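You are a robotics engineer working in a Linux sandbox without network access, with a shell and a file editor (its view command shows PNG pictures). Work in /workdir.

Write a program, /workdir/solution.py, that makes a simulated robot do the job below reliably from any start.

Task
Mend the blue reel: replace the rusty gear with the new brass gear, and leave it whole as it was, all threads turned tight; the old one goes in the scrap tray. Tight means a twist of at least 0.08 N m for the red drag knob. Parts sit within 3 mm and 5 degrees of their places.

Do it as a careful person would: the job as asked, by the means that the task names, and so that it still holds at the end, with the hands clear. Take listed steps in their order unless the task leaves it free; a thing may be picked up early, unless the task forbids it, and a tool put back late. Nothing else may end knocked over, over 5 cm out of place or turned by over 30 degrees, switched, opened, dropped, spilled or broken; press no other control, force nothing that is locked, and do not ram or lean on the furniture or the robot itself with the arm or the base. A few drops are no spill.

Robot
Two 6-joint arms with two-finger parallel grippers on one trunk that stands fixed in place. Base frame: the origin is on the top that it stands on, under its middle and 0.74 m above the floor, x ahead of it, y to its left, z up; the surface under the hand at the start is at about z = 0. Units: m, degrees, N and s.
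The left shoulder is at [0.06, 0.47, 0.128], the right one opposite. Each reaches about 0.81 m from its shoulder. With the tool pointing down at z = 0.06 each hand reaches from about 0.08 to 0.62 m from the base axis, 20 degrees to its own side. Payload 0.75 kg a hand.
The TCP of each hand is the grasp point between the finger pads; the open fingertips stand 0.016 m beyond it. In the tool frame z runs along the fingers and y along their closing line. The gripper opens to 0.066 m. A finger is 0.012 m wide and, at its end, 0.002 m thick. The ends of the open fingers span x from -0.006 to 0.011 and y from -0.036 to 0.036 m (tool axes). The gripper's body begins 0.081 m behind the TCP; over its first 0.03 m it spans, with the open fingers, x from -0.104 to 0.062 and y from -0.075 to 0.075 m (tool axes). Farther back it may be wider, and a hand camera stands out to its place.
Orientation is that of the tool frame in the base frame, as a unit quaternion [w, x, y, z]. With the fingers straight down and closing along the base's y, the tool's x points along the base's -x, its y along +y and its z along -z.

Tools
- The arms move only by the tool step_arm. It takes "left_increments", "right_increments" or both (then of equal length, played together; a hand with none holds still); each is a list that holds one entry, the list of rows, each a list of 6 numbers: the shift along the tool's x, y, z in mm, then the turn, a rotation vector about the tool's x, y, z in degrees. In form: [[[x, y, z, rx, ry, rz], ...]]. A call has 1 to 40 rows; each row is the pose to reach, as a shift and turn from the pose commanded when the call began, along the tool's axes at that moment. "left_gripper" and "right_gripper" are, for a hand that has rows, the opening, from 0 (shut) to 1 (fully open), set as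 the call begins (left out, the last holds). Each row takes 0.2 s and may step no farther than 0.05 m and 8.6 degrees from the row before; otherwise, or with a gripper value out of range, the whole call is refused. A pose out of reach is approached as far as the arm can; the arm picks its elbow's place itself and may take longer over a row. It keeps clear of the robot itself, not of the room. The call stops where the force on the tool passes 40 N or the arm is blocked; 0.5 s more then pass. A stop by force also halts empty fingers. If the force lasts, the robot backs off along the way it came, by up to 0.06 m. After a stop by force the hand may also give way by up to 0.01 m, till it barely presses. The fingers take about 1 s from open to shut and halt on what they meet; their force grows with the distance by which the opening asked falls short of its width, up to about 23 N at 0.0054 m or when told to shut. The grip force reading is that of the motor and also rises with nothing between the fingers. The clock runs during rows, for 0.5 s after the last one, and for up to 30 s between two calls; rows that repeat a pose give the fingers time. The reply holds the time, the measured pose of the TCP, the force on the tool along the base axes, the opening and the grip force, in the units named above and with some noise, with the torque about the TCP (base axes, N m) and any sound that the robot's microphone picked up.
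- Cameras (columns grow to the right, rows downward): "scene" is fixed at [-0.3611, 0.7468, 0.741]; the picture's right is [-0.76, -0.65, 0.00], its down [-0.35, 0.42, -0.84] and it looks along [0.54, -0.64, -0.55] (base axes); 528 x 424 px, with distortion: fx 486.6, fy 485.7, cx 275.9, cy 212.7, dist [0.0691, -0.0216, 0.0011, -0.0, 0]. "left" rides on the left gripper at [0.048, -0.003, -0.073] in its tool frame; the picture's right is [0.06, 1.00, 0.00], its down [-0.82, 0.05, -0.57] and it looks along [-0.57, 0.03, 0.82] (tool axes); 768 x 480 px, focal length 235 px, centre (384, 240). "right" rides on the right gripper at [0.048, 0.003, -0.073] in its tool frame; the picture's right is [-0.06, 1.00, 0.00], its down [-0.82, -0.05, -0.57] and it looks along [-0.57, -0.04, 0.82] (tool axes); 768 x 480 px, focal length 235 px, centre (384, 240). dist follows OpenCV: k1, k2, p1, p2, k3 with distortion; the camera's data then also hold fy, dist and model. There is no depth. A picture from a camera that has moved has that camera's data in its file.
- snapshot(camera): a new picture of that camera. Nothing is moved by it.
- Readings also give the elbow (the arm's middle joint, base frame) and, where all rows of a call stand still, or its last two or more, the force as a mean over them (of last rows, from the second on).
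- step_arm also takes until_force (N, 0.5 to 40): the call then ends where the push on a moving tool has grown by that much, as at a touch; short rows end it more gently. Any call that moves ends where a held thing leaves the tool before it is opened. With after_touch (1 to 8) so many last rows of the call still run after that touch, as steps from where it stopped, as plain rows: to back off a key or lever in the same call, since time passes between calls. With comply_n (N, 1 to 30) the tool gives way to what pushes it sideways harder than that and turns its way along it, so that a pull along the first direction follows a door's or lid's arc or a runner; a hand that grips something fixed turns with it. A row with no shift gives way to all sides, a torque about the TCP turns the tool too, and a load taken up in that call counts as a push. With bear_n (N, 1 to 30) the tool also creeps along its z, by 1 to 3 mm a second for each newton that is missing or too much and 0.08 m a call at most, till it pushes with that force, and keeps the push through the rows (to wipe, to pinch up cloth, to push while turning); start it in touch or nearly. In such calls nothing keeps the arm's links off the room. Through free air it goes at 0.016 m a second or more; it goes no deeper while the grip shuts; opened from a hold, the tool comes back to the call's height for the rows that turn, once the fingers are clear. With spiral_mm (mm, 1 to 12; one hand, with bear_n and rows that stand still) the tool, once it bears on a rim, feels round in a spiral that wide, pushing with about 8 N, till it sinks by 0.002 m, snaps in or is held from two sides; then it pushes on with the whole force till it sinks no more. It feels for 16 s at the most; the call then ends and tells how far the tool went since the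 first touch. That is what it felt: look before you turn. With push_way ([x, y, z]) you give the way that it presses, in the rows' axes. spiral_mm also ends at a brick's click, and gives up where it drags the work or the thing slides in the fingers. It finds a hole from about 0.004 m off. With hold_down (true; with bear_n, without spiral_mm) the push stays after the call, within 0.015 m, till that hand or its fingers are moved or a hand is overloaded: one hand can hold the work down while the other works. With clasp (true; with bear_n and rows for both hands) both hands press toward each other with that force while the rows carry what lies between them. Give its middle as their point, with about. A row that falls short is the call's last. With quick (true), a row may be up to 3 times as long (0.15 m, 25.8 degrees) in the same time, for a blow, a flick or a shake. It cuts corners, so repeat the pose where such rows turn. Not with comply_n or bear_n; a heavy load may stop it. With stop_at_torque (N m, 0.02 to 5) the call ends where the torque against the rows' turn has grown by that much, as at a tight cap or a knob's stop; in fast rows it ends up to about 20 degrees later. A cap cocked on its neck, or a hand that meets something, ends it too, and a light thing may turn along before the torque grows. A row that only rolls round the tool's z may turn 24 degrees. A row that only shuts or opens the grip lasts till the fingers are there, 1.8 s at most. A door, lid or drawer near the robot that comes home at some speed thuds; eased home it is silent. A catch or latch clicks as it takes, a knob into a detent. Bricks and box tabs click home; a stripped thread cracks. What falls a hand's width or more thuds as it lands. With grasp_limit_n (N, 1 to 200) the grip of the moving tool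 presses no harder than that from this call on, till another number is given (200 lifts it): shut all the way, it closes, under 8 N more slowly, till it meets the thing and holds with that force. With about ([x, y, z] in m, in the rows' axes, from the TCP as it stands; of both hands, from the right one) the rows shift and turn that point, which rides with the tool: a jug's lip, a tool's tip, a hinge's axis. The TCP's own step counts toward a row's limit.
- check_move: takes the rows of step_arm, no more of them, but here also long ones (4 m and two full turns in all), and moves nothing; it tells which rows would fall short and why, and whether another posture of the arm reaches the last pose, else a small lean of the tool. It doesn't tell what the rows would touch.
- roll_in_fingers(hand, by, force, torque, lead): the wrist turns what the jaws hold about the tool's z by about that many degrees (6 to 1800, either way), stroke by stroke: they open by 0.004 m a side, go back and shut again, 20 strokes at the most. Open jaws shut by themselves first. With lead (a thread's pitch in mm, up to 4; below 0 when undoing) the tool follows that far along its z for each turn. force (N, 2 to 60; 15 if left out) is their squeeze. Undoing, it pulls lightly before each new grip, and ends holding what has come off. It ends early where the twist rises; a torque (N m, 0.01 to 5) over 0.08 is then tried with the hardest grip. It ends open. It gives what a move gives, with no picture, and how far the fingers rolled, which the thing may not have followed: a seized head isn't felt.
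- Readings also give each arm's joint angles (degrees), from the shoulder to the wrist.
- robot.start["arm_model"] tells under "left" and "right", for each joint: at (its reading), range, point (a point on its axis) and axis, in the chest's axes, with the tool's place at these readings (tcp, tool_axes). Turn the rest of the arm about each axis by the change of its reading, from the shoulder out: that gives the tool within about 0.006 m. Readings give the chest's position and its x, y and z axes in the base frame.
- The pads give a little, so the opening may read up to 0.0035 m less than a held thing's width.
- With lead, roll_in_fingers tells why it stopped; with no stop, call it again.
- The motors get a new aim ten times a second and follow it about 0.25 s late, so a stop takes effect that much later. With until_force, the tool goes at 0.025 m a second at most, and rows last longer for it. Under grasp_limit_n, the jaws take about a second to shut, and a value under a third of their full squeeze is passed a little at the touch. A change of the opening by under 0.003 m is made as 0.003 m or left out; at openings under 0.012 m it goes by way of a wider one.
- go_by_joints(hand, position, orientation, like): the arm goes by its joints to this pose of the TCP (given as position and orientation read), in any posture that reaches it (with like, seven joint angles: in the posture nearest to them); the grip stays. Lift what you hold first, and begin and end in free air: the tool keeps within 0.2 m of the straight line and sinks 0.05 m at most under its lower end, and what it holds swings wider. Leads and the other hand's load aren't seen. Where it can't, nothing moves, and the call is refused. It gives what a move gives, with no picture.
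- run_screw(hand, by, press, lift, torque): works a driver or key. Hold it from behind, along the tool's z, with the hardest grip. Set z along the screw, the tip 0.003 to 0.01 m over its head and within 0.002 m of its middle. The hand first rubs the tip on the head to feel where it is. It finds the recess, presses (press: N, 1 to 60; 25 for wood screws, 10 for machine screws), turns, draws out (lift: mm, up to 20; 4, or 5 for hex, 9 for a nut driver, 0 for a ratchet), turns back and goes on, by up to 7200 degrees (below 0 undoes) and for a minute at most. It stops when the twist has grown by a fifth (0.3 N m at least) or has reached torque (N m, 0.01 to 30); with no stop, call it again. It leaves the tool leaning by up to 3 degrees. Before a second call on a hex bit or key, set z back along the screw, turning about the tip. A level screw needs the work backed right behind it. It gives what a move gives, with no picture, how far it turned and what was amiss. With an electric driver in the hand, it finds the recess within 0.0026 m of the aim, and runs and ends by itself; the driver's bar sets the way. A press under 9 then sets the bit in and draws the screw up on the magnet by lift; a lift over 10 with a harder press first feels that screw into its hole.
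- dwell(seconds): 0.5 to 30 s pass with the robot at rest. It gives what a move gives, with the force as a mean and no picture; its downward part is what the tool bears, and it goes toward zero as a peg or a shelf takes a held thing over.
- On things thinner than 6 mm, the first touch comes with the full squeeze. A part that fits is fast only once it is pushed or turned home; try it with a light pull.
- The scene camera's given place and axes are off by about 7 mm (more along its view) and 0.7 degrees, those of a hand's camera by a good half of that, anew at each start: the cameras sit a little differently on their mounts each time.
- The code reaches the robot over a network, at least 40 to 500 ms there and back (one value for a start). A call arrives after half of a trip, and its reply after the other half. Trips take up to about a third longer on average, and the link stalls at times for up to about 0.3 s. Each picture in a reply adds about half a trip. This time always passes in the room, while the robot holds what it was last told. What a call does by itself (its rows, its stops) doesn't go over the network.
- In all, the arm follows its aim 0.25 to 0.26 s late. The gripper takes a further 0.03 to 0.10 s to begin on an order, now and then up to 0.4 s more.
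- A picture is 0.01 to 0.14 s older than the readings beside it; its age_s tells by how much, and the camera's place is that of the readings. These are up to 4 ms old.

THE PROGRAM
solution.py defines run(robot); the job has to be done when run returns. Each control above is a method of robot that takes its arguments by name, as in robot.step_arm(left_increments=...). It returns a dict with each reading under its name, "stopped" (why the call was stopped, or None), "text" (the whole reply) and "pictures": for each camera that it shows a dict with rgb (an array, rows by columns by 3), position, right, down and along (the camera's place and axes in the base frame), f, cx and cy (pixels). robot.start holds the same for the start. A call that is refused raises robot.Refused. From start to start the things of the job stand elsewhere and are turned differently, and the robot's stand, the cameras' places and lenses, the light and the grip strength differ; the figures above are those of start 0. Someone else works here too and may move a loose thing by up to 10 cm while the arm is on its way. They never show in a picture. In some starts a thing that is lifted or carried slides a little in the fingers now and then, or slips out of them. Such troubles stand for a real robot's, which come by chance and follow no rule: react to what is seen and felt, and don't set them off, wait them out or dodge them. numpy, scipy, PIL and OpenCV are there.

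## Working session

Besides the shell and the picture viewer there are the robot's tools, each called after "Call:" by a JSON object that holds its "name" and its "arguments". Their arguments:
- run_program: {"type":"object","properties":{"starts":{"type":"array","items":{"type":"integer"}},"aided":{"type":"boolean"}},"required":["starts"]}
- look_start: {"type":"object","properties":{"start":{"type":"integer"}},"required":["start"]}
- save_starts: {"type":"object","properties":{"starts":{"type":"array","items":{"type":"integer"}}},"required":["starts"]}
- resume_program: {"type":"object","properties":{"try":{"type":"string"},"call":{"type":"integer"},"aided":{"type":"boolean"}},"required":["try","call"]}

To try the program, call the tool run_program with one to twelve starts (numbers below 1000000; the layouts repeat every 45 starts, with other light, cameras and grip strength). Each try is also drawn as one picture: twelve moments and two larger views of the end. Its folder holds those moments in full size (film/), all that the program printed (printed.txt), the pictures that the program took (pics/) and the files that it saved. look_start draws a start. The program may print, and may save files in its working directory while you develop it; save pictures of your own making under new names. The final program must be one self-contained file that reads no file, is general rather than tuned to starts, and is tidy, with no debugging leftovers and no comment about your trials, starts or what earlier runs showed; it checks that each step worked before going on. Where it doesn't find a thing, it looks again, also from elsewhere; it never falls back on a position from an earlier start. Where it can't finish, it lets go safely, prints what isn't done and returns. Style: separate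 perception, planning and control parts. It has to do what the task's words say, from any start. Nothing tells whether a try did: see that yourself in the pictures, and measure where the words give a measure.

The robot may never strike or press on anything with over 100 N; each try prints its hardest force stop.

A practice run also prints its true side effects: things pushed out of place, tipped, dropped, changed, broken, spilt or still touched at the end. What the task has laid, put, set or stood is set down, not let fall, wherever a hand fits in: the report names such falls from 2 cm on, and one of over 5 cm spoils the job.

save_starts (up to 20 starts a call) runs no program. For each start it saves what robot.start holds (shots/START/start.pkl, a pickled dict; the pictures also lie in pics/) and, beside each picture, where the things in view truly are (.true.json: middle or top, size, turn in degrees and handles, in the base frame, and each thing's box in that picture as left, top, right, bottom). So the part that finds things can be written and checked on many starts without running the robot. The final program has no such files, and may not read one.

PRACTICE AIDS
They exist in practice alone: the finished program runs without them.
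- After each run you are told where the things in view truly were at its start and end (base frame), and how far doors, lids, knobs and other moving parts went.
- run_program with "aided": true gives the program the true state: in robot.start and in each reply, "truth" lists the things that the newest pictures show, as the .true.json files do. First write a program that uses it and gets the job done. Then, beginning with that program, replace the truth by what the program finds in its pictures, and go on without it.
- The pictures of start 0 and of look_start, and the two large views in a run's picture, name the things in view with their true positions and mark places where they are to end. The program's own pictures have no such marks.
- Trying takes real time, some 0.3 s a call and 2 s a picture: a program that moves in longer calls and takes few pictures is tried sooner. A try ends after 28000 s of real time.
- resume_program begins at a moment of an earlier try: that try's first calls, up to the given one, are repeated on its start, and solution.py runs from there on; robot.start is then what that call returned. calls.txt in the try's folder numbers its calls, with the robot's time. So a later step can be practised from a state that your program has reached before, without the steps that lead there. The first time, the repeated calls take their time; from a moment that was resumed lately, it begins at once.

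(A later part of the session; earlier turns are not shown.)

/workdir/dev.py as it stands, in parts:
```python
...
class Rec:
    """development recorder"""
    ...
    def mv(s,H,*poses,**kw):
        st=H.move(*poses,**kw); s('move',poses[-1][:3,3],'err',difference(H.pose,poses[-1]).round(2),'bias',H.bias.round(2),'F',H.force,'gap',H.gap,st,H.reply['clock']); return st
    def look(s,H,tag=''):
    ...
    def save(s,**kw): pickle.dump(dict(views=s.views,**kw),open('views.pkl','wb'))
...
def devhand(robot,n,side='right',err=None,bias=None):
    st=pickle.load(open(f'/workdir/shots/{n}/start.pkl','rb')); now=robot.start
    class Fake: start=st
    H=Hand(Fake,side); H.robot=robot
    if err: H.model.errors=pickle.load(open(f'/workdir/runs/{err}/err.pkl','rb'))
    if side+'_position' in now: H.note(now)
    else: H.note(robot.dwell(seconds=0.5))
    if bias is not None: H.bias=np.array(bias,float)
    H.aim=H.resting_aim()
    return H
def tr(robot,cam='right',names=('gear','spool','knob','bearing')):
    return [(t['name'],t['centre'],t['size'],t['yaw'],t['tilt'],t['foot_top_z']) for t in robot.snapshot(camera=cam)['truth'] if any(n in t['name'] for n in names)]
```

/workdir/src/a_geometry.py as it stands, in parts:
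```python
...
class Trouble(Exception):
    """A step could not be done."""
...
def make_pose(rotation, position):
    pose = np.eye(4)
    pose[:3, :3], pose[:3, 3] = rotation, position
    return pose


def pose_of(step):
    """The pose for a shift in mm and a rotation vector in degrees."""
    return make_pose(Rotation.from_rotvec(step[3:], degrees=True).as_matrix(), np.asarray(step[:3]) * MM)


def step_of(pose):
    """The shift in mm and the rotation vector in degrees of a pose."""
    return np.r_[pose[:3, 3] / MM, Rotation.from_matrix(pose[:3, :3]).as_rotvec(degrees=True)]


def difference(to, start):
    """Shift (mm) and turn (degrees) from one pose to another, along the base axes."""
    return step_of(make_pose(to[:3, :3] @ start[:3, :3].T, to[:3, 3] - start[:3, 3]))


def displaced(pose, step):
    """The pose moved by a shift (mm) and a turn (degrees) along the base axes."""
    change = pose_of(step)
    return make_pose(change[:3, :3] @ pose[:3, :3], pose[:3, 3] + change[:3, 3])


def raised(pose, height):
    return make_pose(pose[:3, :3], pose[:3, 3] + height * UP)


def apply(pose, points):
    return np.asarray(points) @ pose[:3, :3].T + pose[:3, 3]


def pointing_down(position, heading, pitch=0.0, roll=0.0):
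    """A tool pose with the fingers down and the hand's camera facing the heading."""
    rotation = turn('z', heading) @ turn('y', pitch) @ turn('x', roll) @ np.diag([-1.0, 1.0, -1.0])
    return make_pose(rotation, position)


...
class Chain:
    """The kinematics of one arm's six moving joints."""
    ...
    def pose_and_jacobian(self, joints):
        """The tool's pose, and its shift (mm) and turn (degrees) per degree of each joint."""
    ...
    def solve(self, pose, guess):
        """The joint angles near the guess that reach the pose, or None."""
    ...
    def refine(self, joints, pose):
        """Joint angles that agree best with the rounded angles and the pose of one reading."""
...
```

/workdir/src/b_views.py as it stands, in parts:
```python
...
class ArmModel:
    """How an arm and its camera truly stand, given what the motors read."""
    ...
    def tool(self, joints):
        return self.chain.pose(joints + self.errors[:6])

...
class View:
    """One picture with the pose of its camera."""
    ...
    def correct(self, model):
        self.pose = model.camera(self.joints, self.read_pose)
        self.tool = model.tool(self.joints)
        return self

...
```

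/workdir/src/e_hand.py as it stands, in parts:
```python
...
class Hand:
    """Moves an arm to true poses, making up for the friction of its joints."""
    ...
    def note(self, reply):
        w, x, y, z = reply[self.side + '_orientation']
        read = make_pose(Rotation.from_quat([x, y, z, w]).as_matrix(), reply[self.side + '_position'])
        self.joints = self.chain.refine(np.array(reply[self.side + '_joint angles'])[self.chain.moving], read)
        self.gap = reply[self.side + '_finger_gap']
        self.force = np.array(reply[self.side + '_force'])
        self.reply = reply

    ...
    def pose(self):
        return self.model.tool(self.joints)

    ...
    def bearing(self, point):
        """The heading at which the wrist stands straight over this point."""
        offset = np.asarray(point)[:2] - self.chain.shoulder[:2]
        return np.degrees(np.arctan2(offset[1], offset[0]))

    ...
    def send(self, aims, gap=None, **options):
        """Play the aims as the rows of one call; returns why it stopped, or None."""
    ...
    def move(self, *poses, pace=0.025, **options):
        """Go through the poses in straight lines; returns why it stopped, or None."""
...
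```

View /workdir/start0/pics/000_scene.png

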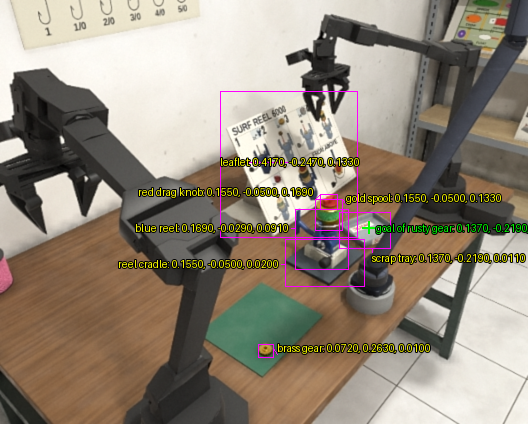

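View /workdir/tmp/a.png

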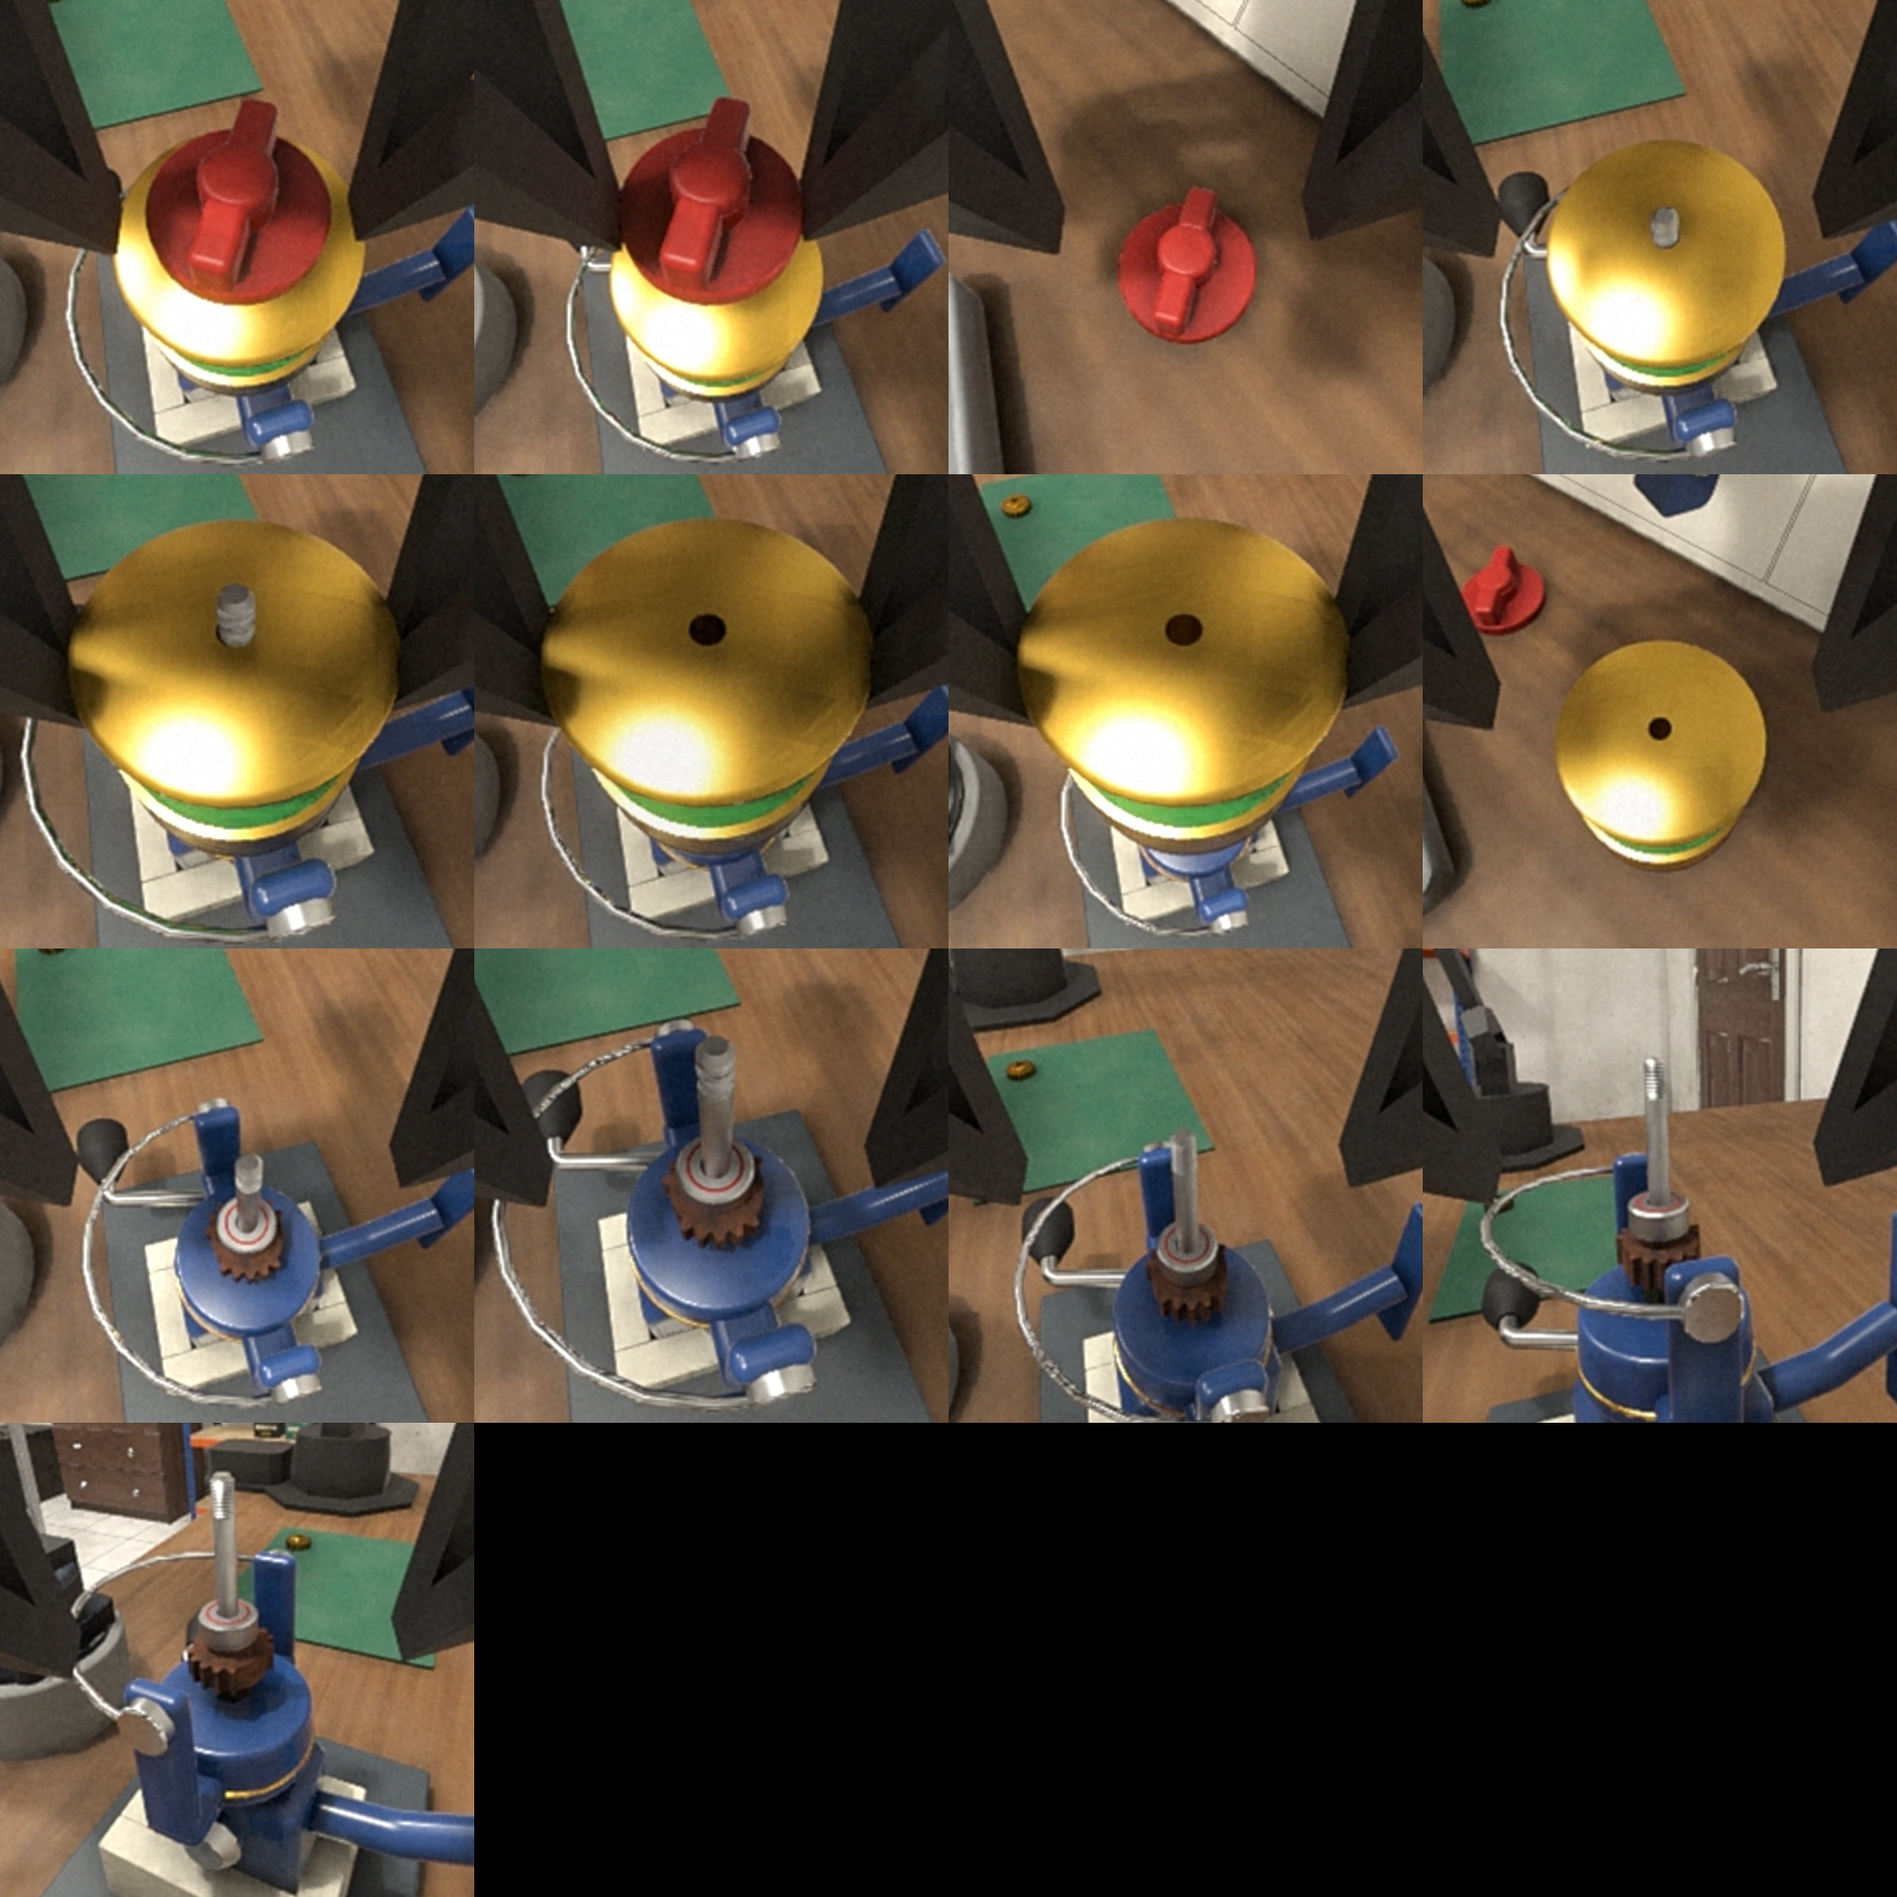

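```bash
cd /workdir && python -c "
import pickle,numpy as np
for n in range(0,45,4):
    s=pickle.load(open(f'shots/{n}/start.pkl','rb'))
    print(n,s['right_position'],s['right_orientation'],s['left_position'],s['left_orientation'],s['right_joint angles'])
print(s['arm_model']['right']['range'])
"
cat > solution.py <<'EOF'
exec(open('/workdir/dev.py').read())
def run(robot):
    R=Rec(); rng=np.random.default_rng(int(abs(robot.start['right_position'][0])*1e4)); rec=[]
    for side in ('right','left'):
        H=Hand(robot,side)
        def Q(x,y,z,p=0,h=0,r=0): return pointing_down([x,y,z],H.bearing([x,y])+h,p,r)
        P=Q(.2,-.2,.32) if side=='right' else Q(.25,.3,.3)
        x,y,z,w=Rotation.from_matrix(P[:3,:3]).as_quat()
        t=H.reply['clock']
        H.note(robot.go_by_joints(hand=side,position=P[:3,3].tolist(),orientation=[w,x,y,z],like=H.reply[side+'_joint angles'])); H.aim=P
        R('gbj',t,H.reply['clock'],H.reply['text'][:600],difference(H.pose,P))
        for k in range(46 if side=='right' else 20):
            if side=='right': P=Q(rng.uniform(.13,.21),rng.uniform(-.28,.05),rng.uniform(.23,.33),rng.uniform(-8,8),rng.uniform(-20,20),rng.uniform(-5,5))
            else: P=Q(rng.uniform(.17,.35),rng.uniform(.12,.3),rng.uniform(.09,.25),rng.uniform(-8,8),rng.uniform(-20,20),rng.uniform(-5,5))
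            qa=H.chain.solve(H.aim,H.joints); qb=H.chain.solve(P,qa)
            if qb is None: continue
            n=int(np.ceil(max(np.abs(qb-qa).max()/3.0,np.linalg.norm(P[:3,3]-H.aim[:3,3])/.02,3)))
            u=np.arange(1,n+1)/n; u=u-np.sin(2*np.pi*u)/(2*np.pi)*.9
            before=H.joints.copy()
            try: st=H.send([H.chain.pose(qa+(qb-qa)*a) for a in u])
            except robot.Refused as e: R('refused',e); continue
            rec.append(np.r_[side=='right',qa,qb,before,H.joints,n]); R(side,(qb-qa).round(1),(H.joints-qb).round(2),st)
        if side=='right': H.move(Q(.2,-.25,.32))
    np.save('rec.npy',np.array(rec))
EOF
```

```text
0 [0.2882, -0.2066, 0.3042] [-0.002, -0.001, 1.0, -0.003] [0.3004, 0.4697, 0.3255] [-0.004, 0.0, 1.0, 0.001] [49.1, 0.0, 0.0, 75.3, 0.0, 105.1, 49.0]
4 [0.3029, -0.2891, 0.3471] [-0.002, 0.0, 1.0, -0.004] [0.3006, 0.4697, 0.3454] [-0.002, 0.002, 1.0, 0.001] [36.8, -6.2, 0.0, 73.9, -0.2, 112.8, 36.6]
8 [0.2773, -0.2202, 0.3037] [-0.003, -0.001, 1.0, -0.003] [0.3, 0.4703, 0.3264] [-0.003, 0.001, 1.0, -0.001] [49.0, -3.4, 0.0, 79.5, 0.0, 104.5, 48.8]
12 [0.2849, -0.2108, 0.3037] [-0.003, -0.001, 1.0, -0.004] [0.3004, 0.4706, 0.3258] [-0.003, 0.0, 1.0, 0.0] [49.1, -1.0, 0.0, 76.6, 0.0, 104.9, 49.0]
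16 [0.2965, -0.2957, 0.3393] [-0.003, 0.0, 1.0, -0.003] [0.3005, 0.47, 0.3361] [-0.003, 0.002, 1.0, 0.001] [36.4, -8.5, 0.0, 77.9, 0.0, 111.0, 36.3]
20 [0.2934, -0.2988, 0.3331] [-0.003, -0.001, 1.0, -0.003] [0.2998, 0.4703, 0.3288] [-0.004, 0.002, 1.0, 0.001] [36.3, -9.8, 0.0, 80.5, 0.0, 109.7, 36.2]
24 [0.3546, -0.3412, 0.3037] [-0.003, -0.001, 1.0, -0.003] [0.3001, 0.4704, 0.3257] [-0.004, 0.001, 1.0, 0.0] [23.7, -5.2, 0.0, 81.5, -0.1, 104.3, 23.6]
28 [0.2791, -0.218, 0.332] [-0.003, -0.001, 1.0, -0.003] [0.3002, 0.47, 0.3287] [-0.003, 0.0, 1.0, 0.001] [49.0, -1.1, 0.0, 71.1, 0.0, 110.6, 48.8]
32 [0.3587, -0.3593, 0.3045] [-0.003, -0.001, 1.0, -0.002] [0.3973, 0.4699, 0.3015] [-0.004, -0.001, 1.0, 0.001] [20.3, -5.9, 0.0, 82.1, -0.1, 104.2, 20.3]
36 [0.3108, -0.1703, 0.3026] [-0.003, 0.0, 1.0, -0.005] [0.2797, 0.0786, 0.3019] [-0.003, 0.001, 1.0, 0.006] [50.1, 9.1, 0.0, 63.9, -0.1, 107.7, 50.0]
40 [0.3351, -0.3704, 0.3044] [-0.003, 0.0, 1.0, -0.002] [0.3, 0.4701, 0.3264] [-0.004, -0.002, 1.0, 0.001] [20.0, -10.8, 0.0, 87.3, -0.1, 104.0, 19.9]
44 [0.2611, -0.1271, 0.3319] [-0.003, -0.001, 1.0, -0.004] [0.2687, 0.1093, 0.3024] [-0.004, 0.001, 1.0, 0.005] [59.6, 13.3, 0.0, 52.1, 0.1, 115.3, 59.5]
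[[-175.0, 175.0], [-104.0, 70.0], [0.0, 0.0], [2.0, 178.0], [-175.0, 175.0], [-105.0, 126.0], [-175.0, 175.0]]
```

Call:
{"name": "run_program", "arguments": {"starts": [0,6,12,17], "aided": true}}

```text
start 0: the program ran to its end; ended at 156 s after 62 calls; force stops 0; side effects: none; picture: runs/013_start0/film.png
truly, at the start (base frame, m): brass gear middle [0.072, 0.263, 0.01], turned 79.0 degrees; gold spool middle [0.155, -0.05, 0.133], turned -90.0 degrees; red drag knob middle [0.155, -0.05, 0.169], turned -90.0 degrees; surf scrap top [0.137, -0.219, 0.004], turned -108.0 degrees; leaflet middle [0.417, -0.247, 0.133], turned -88.0 degrees; blue reel middle [0.169, -0.029, 0.091], turned -90.0 degrees; scrap tray middle [0.137, -0.219, 0.011], turned -108.0 degrees; reel cradle middle [0.155, -0.05, 0.02], turned -90.0 degrees
truly, at the end (base frame, m): brass gear middle [0.072, 0.263, 0.01], turned 79.0 degrees; gold spool middle [0.155, -0.05, 0.133], turned -90.0 degrees; red drag knob middle [0.155, -0.05, 0.169], turned -90.0 degrees; surf scrap top [0.137, -0.219, 0.004], turned -108.0 degrees; service mat middle [0.126, 0.213, 0.002], turned -88.0 degrees; blue reel middle [0.169, -0.029, 0.091], turned -90.0 degrees; reel cradle middle [0.155, -0.05, 0.02], turned -90.0 degrees; leaflet middle [0.417, -0.247, 0.133], turned -88.0 degrees; scrap tray middle [0.137, -0.219, 0.011], turned -108.0 degrees

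start 6: the program ran to its end; ended at 171 s after 64 calls; force stops 0; side effects: none; picture: runs/013_start6/film.png
truly, at the start (base frame, m): brass gear middle [0.105, 0.147, 0.01], turned -48.0 degrees; gold spool middle [0.155, -0.05, 0.133], turned -90.0 degrees; red drag knob middle [0.155, -0.05, 0.169], turned -90.0 degrees; surf scrap top [0.095, -0.22, 0.004], turned -88.0 degrees; leaflet middle [0.451, -0.176, 0.133], turned -99.0 degrees; blue reel middle [0.169, -0.029, 0.091], turned -90.0 degrees; scrap tray middle [0.095, -0.22, 0.011], turned -88.0 degrees; reel cradle middle [0.155, -0.05, 0.02], turned -90.0 degrees; service mat middle [0.125, 0.227, 0.002], turned -108.0 degrees
truly, at the end (base frame, m): brass gear middle [0.105, 0.147, 0.01], turned -48.0 degrees; gold spool middle [0.155, -0.05, 0.133], turned -90.0 degrees; red drag knob middle [0.155, -0.05, 0.169], turned -90.0 degrees; surf scrap top [0.095, -0.22, 0.004], turned -88.0 degrees; service mat middle [0.125, 0.227, 0.002], turned -108.0 degrees; blue reel middle [0.169, -0.029, 0.091], turned -90.0 degrees; reel cradle middle [0.155, -0.05, 0.02], turned -90.0 degrees; scrap tray middle [0.095, -0.22, 0.011], turned -88.0 degrees; leaflet middle [0.451, -0.176, 0.133], turned -99.0 degrees

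start 12: the program ran to its end; ended at 164 s after 64 calls; force stops 0; side effects: none; picture: runs/013_start12/film.png
truly, at the start (base frame, m): brass gear middle [0.196, 0.314, 0.008], turned -126.0 degrees; gold spool middle [0.155, -0.05, 0.133], turned -90.0 degrees; red drag knob middle [0.155, -0.05, 0.169], turned -90.0 degrees; surf scrap top [0.145, -0.269, 0.004], turned -113.0 degrees; leaflet middle [0.457, -0.191, 0.133], turned -88.0 degrees; blue reel middle [0.169, -0.029, 0.091], turned -90.0 degrees; scrap tray middle [0.145, -0.269, 0.011], turned -113.0 degrees; reel cradle middle [0.155, -0.05, 0.02], turned -90.0 degrees; service mat middle [0.151, 0.215, 0.002], turned -97.0 degrees
truly, at the end (base frame, m): brass gear middle [0.196, 0.314, 0.008], turned -126.0 degrees; gold spool middle [0.155, -0.05, 0.133], turned -90.0 degrees; red drag knob middle [0.155, -0.05, 0.169], turned -90.0 degrees; surf scrap top [0.145, -0.269, 0.004], turned -113.0 degrees; service mat middle [0.151, 0.215, 0.002], turned -97.0 degrees; blue reel middle [0.169, -0.029, 0.091], turned -90.0 degrees; reel cradle middle [0.155, -0.05, 0.02], turned -90.0 degrees; scrap tray middle [0.145, -0.269, 0.011], turned -113.0 degrees; leaflet middle [0.457, -0.191, 0.133], turned -88.0 degrees

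start 17: the program ran to its end; ended at 175 s after 61 calls; force stops 0; side effects: none; picture: runs/013_start17/film.png
truly, at the start (base frame, m): brass gear middle [0.151, 0.115, 0.01], turned 41.0 degrees; gold spool middle [0.155, -0.05, 0.133], turned -90.0 degrees; red drag knob middle [0.155, -0.05, 0.169], turned -90.0 degrees; leaflet middle [0.45, -0.241, 0.133], turned -92.0 degrees; blue reel middle [0.169, -0.029, 0.091], turned -90.0 degrees; scrap tray middle [0.088, -0.224, 0.011], turned -125.0 degrees; reel cradle middle [0.155, -0.05, 0.02], turned -90.0 degrees
truly, at the end (base frame, m): brass gear middle [0.151, 0.115, 0.01], turned 41.0 degrees; gold spool middle [0.155, -0.05, 0.133], turned -90.0 degrees; red drag knob middle [0.155, -0.05, 0.169], turned -90.0 degrees; surf scrap top [0.088, -0.224, 0.004], turned -125.0 degrees; blue reel middle [0.169, -0.029, 0.091], turned -90.0 degrees; service mat middle [0.094, 0.187, 0.002], turned -103.0 degrees; reel cradle middle [0.155, -0.05, 0.02], turned -90.0 degrees; scrap tray middle [0.088, -0.224, 0.011], turned -125.0 degrees; leaflet middle [0.45, -0.241, 0.133], turned -92.0 degrees
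```

```bash
cd /workdir && grep -A12 gbj runs/013_start0/log.txt | cut -c1-400 | head -30; grep -c refused runs/013*/log.txt; cat > tmp/fr3.py <<'EOF'
exec(open('/workdir/dev.py').read())
for n in (0,6,12,17):
    st=pickle.load(open(f'shots/{n}/start.pkl','rb')); D=np.load(f'runs/013_start{n}/rec.npy')
    for side in (1,0):
        ch=Chain(st,'right' if side else 'left'); d=D[D[:,0]==side]; qa,qb,q0,q=d[:,1:7],d[:,7:13],d[:,13:19],d[:,19:25]
        e=q-qb; mv=q-q0
        J=np.array([ch.pose_and_jacobian(x)[1] for x in q]); lever=-J[:,2,:]  # mm down per degree
        out=''
        for j in range(6):
            for s in (1,-1):
                m=(s*mv[:,j]>1.0)
                out+=f' | j{j}{"+-"[s<0]} {e[m,j].mean():+.2f}±{e[m,j].std():.2f}'
        print(n,side,out)
        for j in (1,2):
            for s in (1,-1):
                m=(s*mv[:,j]>1.0); c=np.polyfit(lever[m,j],e[m,j],1); print('     j',j,s,'lever',lever[m,j].mean().round(2),'fit',c.round(3),(e[m,j]-np.polyval(c,lever[m,j])).std().round(2),end='')
        print()
EOF
python tmp/fr3.py
```

```text
[3] gbj 0.0 1.5 clock: 1.5
left_position: [0.3006, 0.4696, 0.3255]
left_orientation: [-0.004, 0.0, 1.0, 0.001]
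left_force: [-0.6, -1.7, -0.5]
left_ft_torque: [0.05, 0.05, 0.04]
left_finger_gap: 0.066
left_finger_force: 0.0
left_joint angles: [0.1, -19.2, 0.0, 90.9, -0.1, 108.9, 0.1]
left_elbow: [0.0179, 0.4699, 0.431]
right_position: [0.205, -0.1952, 0.3103]
right_orientation: [-0.01, -0.516, 0.856, -0.006]
right_force: [8.2, 12.3, 7.2]
right_ft_torque: [0.17, -0.2, -0.06]
--
[201] gbj 0.0 113.8 clock: 113.8
left_position: [0.2508, 0.3013, 0.301]
left_orientation: [-0.001, 0.353, 0.935, 0.0]
left_force: [1.1, -0.9, 7.1]
left_ft_torque: [0.29, 0.24, 0.03]
left_finger_gap: 0.066
left_finger_force: 0.1
left_joint angles: [41.5, -18.2, 0.0, 94.8, 0.0, 103.5, 0.0]
left_elbow: [0.0319, 0.494, 0.4319]
right_position: [0.2002, -0.249, 0.3158]
right_orientation: [-0.007, -0.484, 0.875, -0.005]
right_force: [4.5, 8.8, 4.4]
right_ft_torque: [0.33, -0.29, 0.02]
runs/013_start0/log.txt:3
runs/013_start12/log.txt:3
runs/013_start17/log.txt:1
runs/013_start6/log.txt:0
0 1  | j0+ -0.24±0.07 | j0- +0.12±0.14 | j1+ +0.03±0.18 | j1- +1.78±0.27 | j2+ -0.12±0.12 | j2- +0.75±0.22 | j3+ -0.20±0.13 | j3- +0.19±0.14 | j4+ -0.22±0.17 | j4- +0.31±0.15 | j5+ -0.27±0.17 | j5- +0.13±0.17
     j 1 1 lever 6.69 fit [ 0.07  -0.436] 0.15     j 1 -1 lever 5.06 fit [0.278 0.37 ] 0.13     j 2 1 lever 5.08 fit [ 0.109 -0.674] 0.12     j 2 -1 lever 4.95 fit [ 0.271 -0.591] 0.22
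0 0  | j0+ -0.19±0.11 | j0- +0.16±0.10 | j1+ +0.08±0.17 | j1- +1.61±0.17 | j2+ -0.15±0.14 | j2- +0.89±0.13 | j3+ -0.12±0.10 | j3- +0.16±0.10 | j4+ -0.22±0.14 | j4- +0.15±0.12 | j5+ -0.18±0.19 | j5- +0.21±0.18
     j 1 1 lever 5.99 fit [ 0.135 -0.73 ] 0.14     j 1 -1 lever 5.29 fit [0.228 0.403] 0.12     j 2 1 lever 4.95 fit [ 0.187 -1.078] 0.11     j 2 -1 lever 4.82 fit [0.044 0.679] 0.13
6 1  | j0+ -0.19±0.07 | j0- +0.16±0.07 | j1+ +0.27±0.42 | j1- +1.65±0.27 | j2+ -0.14±0.15 | j2- +0.67±0.67 | j3+ -0.14±0.12 | j3- +0.09±0.12 | j4+ -0.05±0.41 | j4- +0.24±0.18 | j5+ -0.16±0.14 | j5- +0.20±0.16
     j 1 1 lever 7.36 fit [ 0.197 -1.182] 0.33     j 1 -1 lever 5.49 fit [0.214 0.468] 0.1     j 2 1 lever 5.18 fit [ 0.204 -1.198] 0.13     j 2 -1 lever 4.94 fit [-0.014  0.741] 0.67
6 0  | j0+ -0.14±0.07 | j0- +0.25±0.09 | j1+ +0.10±0.15 | j1- +1.48±0.22 | j2+ -0.22±0.13 | j2- +0.89±0.15 | j3+ -0.19±0.07 | j3- +0.08±0.09 | j4+ -0.27±0.18 | j4- +0.31±0.15 | j5+ -0.13±0.19 | j5- +0.20±0.13
     j 1 1 lever 6.06 fit [ 0.129 -0.679] 0.12     j 1 -1 lever 4.76 fit [0.261 0.24 ] 0.13     j 2 1 lever 4.93 fit [ 0.052 -0.477] 0.13     j 2 -1 lever 4.97 fit [0.057 0.604] 0.15
12 1  | j0+ -0.17±0.07 | j0- +0.13±0.11 | j1+ +0.10±0.19 | j1- +1.77±0.31 | j2+ -0.09±0.20 | j2- +0.78±0.22 | j3+ -0.17±0.14 | j3- +0.26±0.11 | j4+ -0.26±0.16 | j4- +0.22±0.19 | j5+ -0.33±0.14 | j5- +0.22±0.15
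     j 1 1 lever 6.94 fit [ 0.116 -0.701] 0.13     j 1 -1 lever 5.52 fit [0.293 0.152] 0.15     j 2 1 lever 5.16 fit [ 0.03  -0.241] 0.2     j 2 -1 lever 5.05 fit [-0.15   1.537] 0.22
12 0  | j0+ -0.17±0.12 | j0- +0.12±0.09 | j1+ +0.12±0.09 | j1- +1.47±0.40 | j2+ -0.18±0.17 | j2- +0.88±0.15 | j3+ -0.19±0.12 | j3- +0.06±0.09 | j4+ -0.21±0.13 | j4- +0.21±0.17 | j5+ -0.28±0.15 | j5- +0.23±0.15
     j 1 1 lever 6.37 fit [ 0.022 -0.025] 0.09     j 1 -1 lever 5.09 fit [ 0.341 -0.264] 0.21     j 2 1 lever 4.96 fit [ 0.077 -0.564] 0.16     j 2 -1 lever 5.13 fit [ 0.185 -0.064] 0.14
17 1  | j0+ -0.12±0.09 | j0- +0.15±0.13 | j1+ +0.10±0.20 | j1- +1.67±0.32 | j2+ -0.11±0.11 | j2- +0.89±0.25 | j3+ -0.19±0.09 | j3- +0.17±0.15 | j4+ -0.20±0.21 | j4- +0.21±0.17 | j5+ -0.16±0.12 | j5- +0.27±0.19
     j 1 1 lever 7.13 fit [ 0.117 -0.731] 0.13     j 1 -1 lever 5.11 fit [0.267 0.304] 0.1     j 2 1 lever 5.12 fit [-0.076  0.28 ] 0.11     j 2 -1 lever 5.04 fit [-0.105  1.42 ] 0.25
17 0  | j0+ -0.18±0.10 | j0- +0.18±0.08 | j1+ +0.12±0.09 | j1- +1.63±0.31 | j2+ -0.15±0.07 | j2- +0.84±0.12 | j3+ -0.23±0.10 | j3- +0.23±0.12 | j4+ -0.22±0.14 | j4- +0.30±0.12 | j5+ -0.14±0.15 | j5- +0.25±0.17
     j 1 1 lever 6.65 fit [ 0.076 -0.382] 0.08     j 1 -1 lever 5.55 fit [0.283 0.063] 0.09     j 2 1 lever 5.09 fit [ 0.041 -0.357] 0.07     j 2 -1 lever 4.89 fit [0.041 0.639] 0.12
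```

```bash
cd /workdir && cat > src/e_hand.py <<'EOF'
# =============================================================================
# Control: one arm with its gripper and camera
# =============================================================================

WAIST, SHOULDER, ELBOW, FOREARM, WRIST, ROLL = range(6)


class Hand:
    """Moves an arm to true poses, making up for the friction of its joints."""

    FULL_GAP = 0.066

    def __init__(self, robot, side):
        self.robot, self.side = robot, side
        self.chain = Chain(robot.start, side)
        self.model = ArmModel(self.chain)
        self.note(robot.start)
        self.aim = self.chain.pose(self.joints)     # the pose last commanded, in the motors' terms
        self.aim_known = False
        self.bias = np.zeros(6)                     # what this arm's lag differs from the usual one

    def note(self, reply):
        w, x, y, z = reply[self.side + '_orientation']
        read = make_pose(Rotation.from_quat([x, y, z, w]).as_matrix(), reply[self.side + '_position'])
        self.joints = self.chain.refine(np.array(reply[self.side + '_joint angles'])[self.chain.moving], read)
        self.gap = reply[self.side + '_finger_gap']
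        self.reply = reply

    @property
    def pose(self):
        return self.model.tool(self.joints)

    @property
    def position(self):
        return self.pose[:3, 3]

    def bearing(self, point):
        """The heading at which the wrist stands straight over this point."""
        offset = np.asarray(point)[:2] - self.chain.shoulder[:2]
        return np.degrees(np.arctan2(offset[1], offset[0]))

    def look(self):
        picture = self.robot.snapshot(camera=self.side)['pictures'][self.side]
        return View(picture, self.joints, self.gap).correct(self.model)

    def joints_for(self, pose, guess=None):
        joints = self.model.joints_for(pose, self.joints if guess is None else guess)
        if joints is None:
            raise Trouble(f'the {self.side} arm cannot reach {pose[:3, 3].round(3)}')
        return joints

    def aim_for(self, joints, way=0.0):
        """The aim that leaves the joints at these angles; way is +1, -1 or 0 as each rises, sinks or rests."""
        lever = np.radians(np.linalg.norm((self.chain.pose(joints)[:3, 3] - self.chain.shoulder)[:2])) / MM
        rising = np.array([-0.18, 0.105 * lever - 0.62, -0.13, -0.18, -0.22, -0.20])
        sinking = np.array([0.16, 0.27 * lever + 0.30, 0.82, 0.17, 0.25, 0.22])
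        return self.chain.pose(joints - self.bias - (rising + sinking) / 2 - way * (rising - sinking) / 2)

    def anchor(self):
        """Command a whole pose in free air, so that later rows count from a known one."""
        self.aim = self.aim_for(self.joints)
        x, y, z, w = Rotation.from_matrix(self.aim[:3, :3]).as_quat()
        self.note(self.robot.go_by_joints(hand=self.side, position=self.aim[:3, 3].tolist(), orientation=[w, x, y, z],
                                          like=self.reply[self.side + '_joint angles']))
        self.aim_known = True

    def send(self, aims, gap=None, **options):
        """Play the aims as rows, split as the robot demands; returns why it stopped, or None."""
        rows, last = [], self.aim
        for aim in aims:
            step = step_of(inv(last) @ aim)
            longest_turn = 23.6 if np.abs(step[:5]).max() < 1e-6 else 8.4
            parts = int(np.ceil(max(np.linalg.norm(step[:3]) / 48, np.linalg.norm(step[3:]) / longest_turn, 1)))
            rows += [last @ pose_of(step * part / parts) for part in range(1, parts + 1)]
            last = aim
        if gap is not None:
            options[self.side + '_gripper'] = float(np.clip(gap / self.FULL_GAP, 0, 1))
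        for first in range(0, len(rows), 40):
            batch = rows[first:first + 40]
            options[self.side + '_increments'] = [[step_of(inv(self.aim) @ aim).tolist() for aim in batch]]
            self.note(self.robot.step_arm(**options))
            self.aim = batch[-1]
            if self.reply['stopped']:
                self.aim, self.aim_known = self.chain.pose(self.joints), False
                return self.reply['stopped']
        return None

    def line(self, start, end, pace, guess):
        """Joint angles along a straight line that starts and ends gently; pace is the mean way a row."""
        step = difference(end, start)
        count = int(np.ceil(max(np.linalg.norm(step[:3]) * MM / pace, np.linalg.norm(step[3:]) / 4.5, 1))) + 1
        path = []
        for part in np.arange(1, count + 1) / count:
            eased = part - 0.7 * np.sin(2 * np.pi * part) / (2 * np.pi)
            path.append(self.joints_for(displaced(start, step * eased), path[-1] if path else guess))
        return path

    def play(self, path, **options):
        """Follow joint angles, leading each moving joint by its lag; a joint with next to no way rests."""
        aims, reached, way = [], self.joints, np.zeros(6)
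        for joints in path:
            moving = (np.abs(joints - reached) > 0.08) | ((joints - reached) * way > 0)
            way = np.where(moving, np.sign(joints - reached), way)
            reached = np.where(moving, joints, reached)
            aims.append(self.aim_for(reached, way))
        return self.send(aims, **options)

    def move(self, *poses, pace=0.025, **options):
        """Go through the poses in straight lines; returns why it stopped, or None."""
        path, start = [], self.pose
        for pose in poses:
            path += self.line(start, pose, pace, path[-1] if path else self.joints)
            start = pose
        return self.play(path, **options)

    def set_gap(self, gap, **options):
        """Open or shut the fingers while the arm rests."""
        rows = 1 + int(abs(gap - self.gap) / 0.02) if gap else 4
        self.send([self.aim_for(self.joints)] * rows, gap=gap, **options)

    def roll(self, angle, wait=0, step=23.5, **options):
        """Turn the wrist alone, clockwise as seen from above, after so many rows of waiting."""
        count = int(np.ceil(abs(angle) / step))
        angles = np.r_[np.zeros(wait), np.linspace(0, angle, count + 1)[1:]]
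        return self.send([self.aim @ pose_of([0, 0, 0, 0, 0, a]) for a in angles], **options)

    def arc_to(self, carried, target, free):
        """The joint angles that bring a point riding with the tool onto the target, by the free joints alone."""
        joints = self.joints.copy()
        for _ in range(4):
            pose, jacobian = self.chain.pose_and_jacobian(joints + self.model.errors[:6])
            point = apply(pose, carried)
            slopes = jacobian[:3] + np.radians(np.cross(jacobian[3:].T, point - pose[:3, 3])).T / MM
            joints[free] += np.linalg.lstsq(slopes[:, free], (target - point) / MM, rcond=None)[0]
        return joints

    def line_up(self, carried, target, tolerance=0.3 * MM):
        """Set waist and wrist so that the shoulder alone lowers a carried point onto the target.

        Joints stick and then jump, so each setting is made with a run-up and is checked by the readings.
        Returns the miss that is left."""
        run_up, lever = np.array([0.9, 0, 0, 0, -1.6, 0]), np.array([7.5, 0, 0, 0, 3.7, 0]) * MM
        trim = np.zeros(6)
        for attempt in range(9):
            wanted = self.arc_to(carried, target, [WAIST, SHOULDER, WRIST])
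            miss = (self.joints - wanted) * lever
            amiss = np.abs(miss) > tolerance * (1 + 0.15 * max(attempt - 3, 0))
            if not amiss.any() or attempt == 8:
                return np.linalg.norm(miss)
            goal, way = np.where(amiss, wanted + trim, self.joints), np.sign(run_up) * amiss
            self.send([self.aim_for(goal - run_up * amiss, -way)] * 2
                      + [self.aim_for(goal - run_up * amiss * left, way) for left in (0.55, 0.2, 0.05, 0)])
            trim -= 0.6 * np.clip(self.joints - wanted, -0.5, 0.5) * amiss

    def dip(self, carried, target, rows=4):
        """Lower a carried point to the target by the shoulder alone; returns how far above it the point stays."""
        wanted = self.arc_to(carried, target, [SHOULDER])
        self.play(np.linspace(self.joints, wanted, rows + 1)[1:])
        return apply(self.pose, carried)[2] - target[2]


EOF
python - <<'EOF'
import re
s=open('/workdir/dev.py').read()
s=s.replace("'bias',H.bias.round(2),'F',H.force,","'F',H.reply[H.side+'_force'],")
s=s.replace("    H.aim=H.resting_aim()\n","    H.aim=H.aim_for(H.joints)\n")
open('/workdir/dev.py','w').write(s)
EOF
cat > solution.py <<'EOF'
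exec(open('/workdir/dev.py').read())
def run(robot):
    R=Rec(); H=devhand(robot,0,err='006_start0'); H.anchor(); c=np.array([.1553,-.0495]); hd=H.bearing(c)
    def Q(z,d=(0,0)): return pointing_down([c[0]+d[0],c[1]+d[1],z],hd)
    R.mv(H,Q(.19),gap=.034); R.look(H,'above')
    R.mv(H,Q(.16),Q(.1385),pace=.01); R.look(H,'at bearing')
    H.set_gap(0); R('gap',H.gap,H.position); R.look(H,'bearing gripped')
    car=apply(inv(H.pose),np.r_[c,.121]); R('carried',car)
    R.mv(H,Q(.205),pace=.008); R.look(H,'bearing lifted'); R(tr(robot))
    for d in [(0,0),(0,0),(1,0),(-1,0),(0,1),(0,-1),(1.5,0),(-1.5,0),(0,1.5),(0,-1.5),(2,0),(-2,0),(0,2),(0,-2),(3,0),(-3,0),(0,3),(0,-3)]:
        T=np.r_[c+np.array(d)*MM,.170]
        P=Q(0); P[:3,3]=T+[0,0,.008]-P[:3,:3]@car
        R.mv(H,P); t=H.reply['clock']
        m=H.line_up(car,T); t=H.reply['clock']-t
        h=H.dip(car,T-[0,0,.007])
        R('OFFSET',d,'miss',round(m*1e3,2),'t',round(t,1),'above',round(h*1e3,1),'pt',(apply(H.pose,car)-np.r_[c,.170])*1e3,H.reply['right_force'],H.gap)
        if h>.004 or d==(0,0): R.look(H,f'dip {d}')
        R.mv(H,raised(H.pose,.022),pace=.008)
    R.look(H,'end'); R(tr(robot)); R.save()
EOF
```

```text
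(no output)
```

Call:
{"name": "resume_program", "arguments": {"try": "011_start0", "call": 106, "aided": true}}

```text
start 0: the program ran to its end; ended at 427 s after 140 calls; force stops 0; side effects: surf bearing is still touched; picture: runs/014_start0/film.png
truly, at the start (base frame, m): brass gear middle [0.072, 0.263, 0.01], turned 79.0 degrees; gold spool middle [0.155, -0.05, 0.133], turned -90.0 degrees; red drag knob middle [0.155, -0.05, 0.169], turned -90.0 degrees; surf scrap top [0.137, -0.219, 0.004], turned -108.0 degrees; leaflet middle [0.417, -0.247, 0.133], turned -88.0 degrees; blue reel middle [0.169, -0.029, 0.091], turned -90.0 degrees; scrap tray middle [0.137, -0.219, 0.011], turned -108.0 degrees; reel cradle middle [0.155, -0.05, 0.02], turned -90.0 degrees
truly, at the end (base frame, m): brass gear middle [0.072, 0.263, 0.01], turned 79.0 degrees; spool bearing middle [0.155, -0.052, 0.197], turned -89.0 degrees; gold spool middle [0.232, -0.319, 0.026], turned 53.0 degrees; red drag knob middle [0.25, -0.211, 0.01], turned 37.0 degrees; rusty gear middle [0.155, -0.05, 0.116], turned -89.0 degrees; surf scrap top [0.137, -0.219, 0.004], turned -108.0 degrees; blue reel middle [0.168, -0.029, 0.091], turned -89.0 degrees; reel cradle middle [0.155, -0.05, 0.02], turned -90.0 degrees; scrap tray middle [0.137, -0.219, 0.011], turned -108.0 degrees; service mat middle [0.126, 0.213, 0.002], turned -88.0 degrees; leaflet middle [0.417, -0.247, 0.133], turned -88.0 degrees
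```

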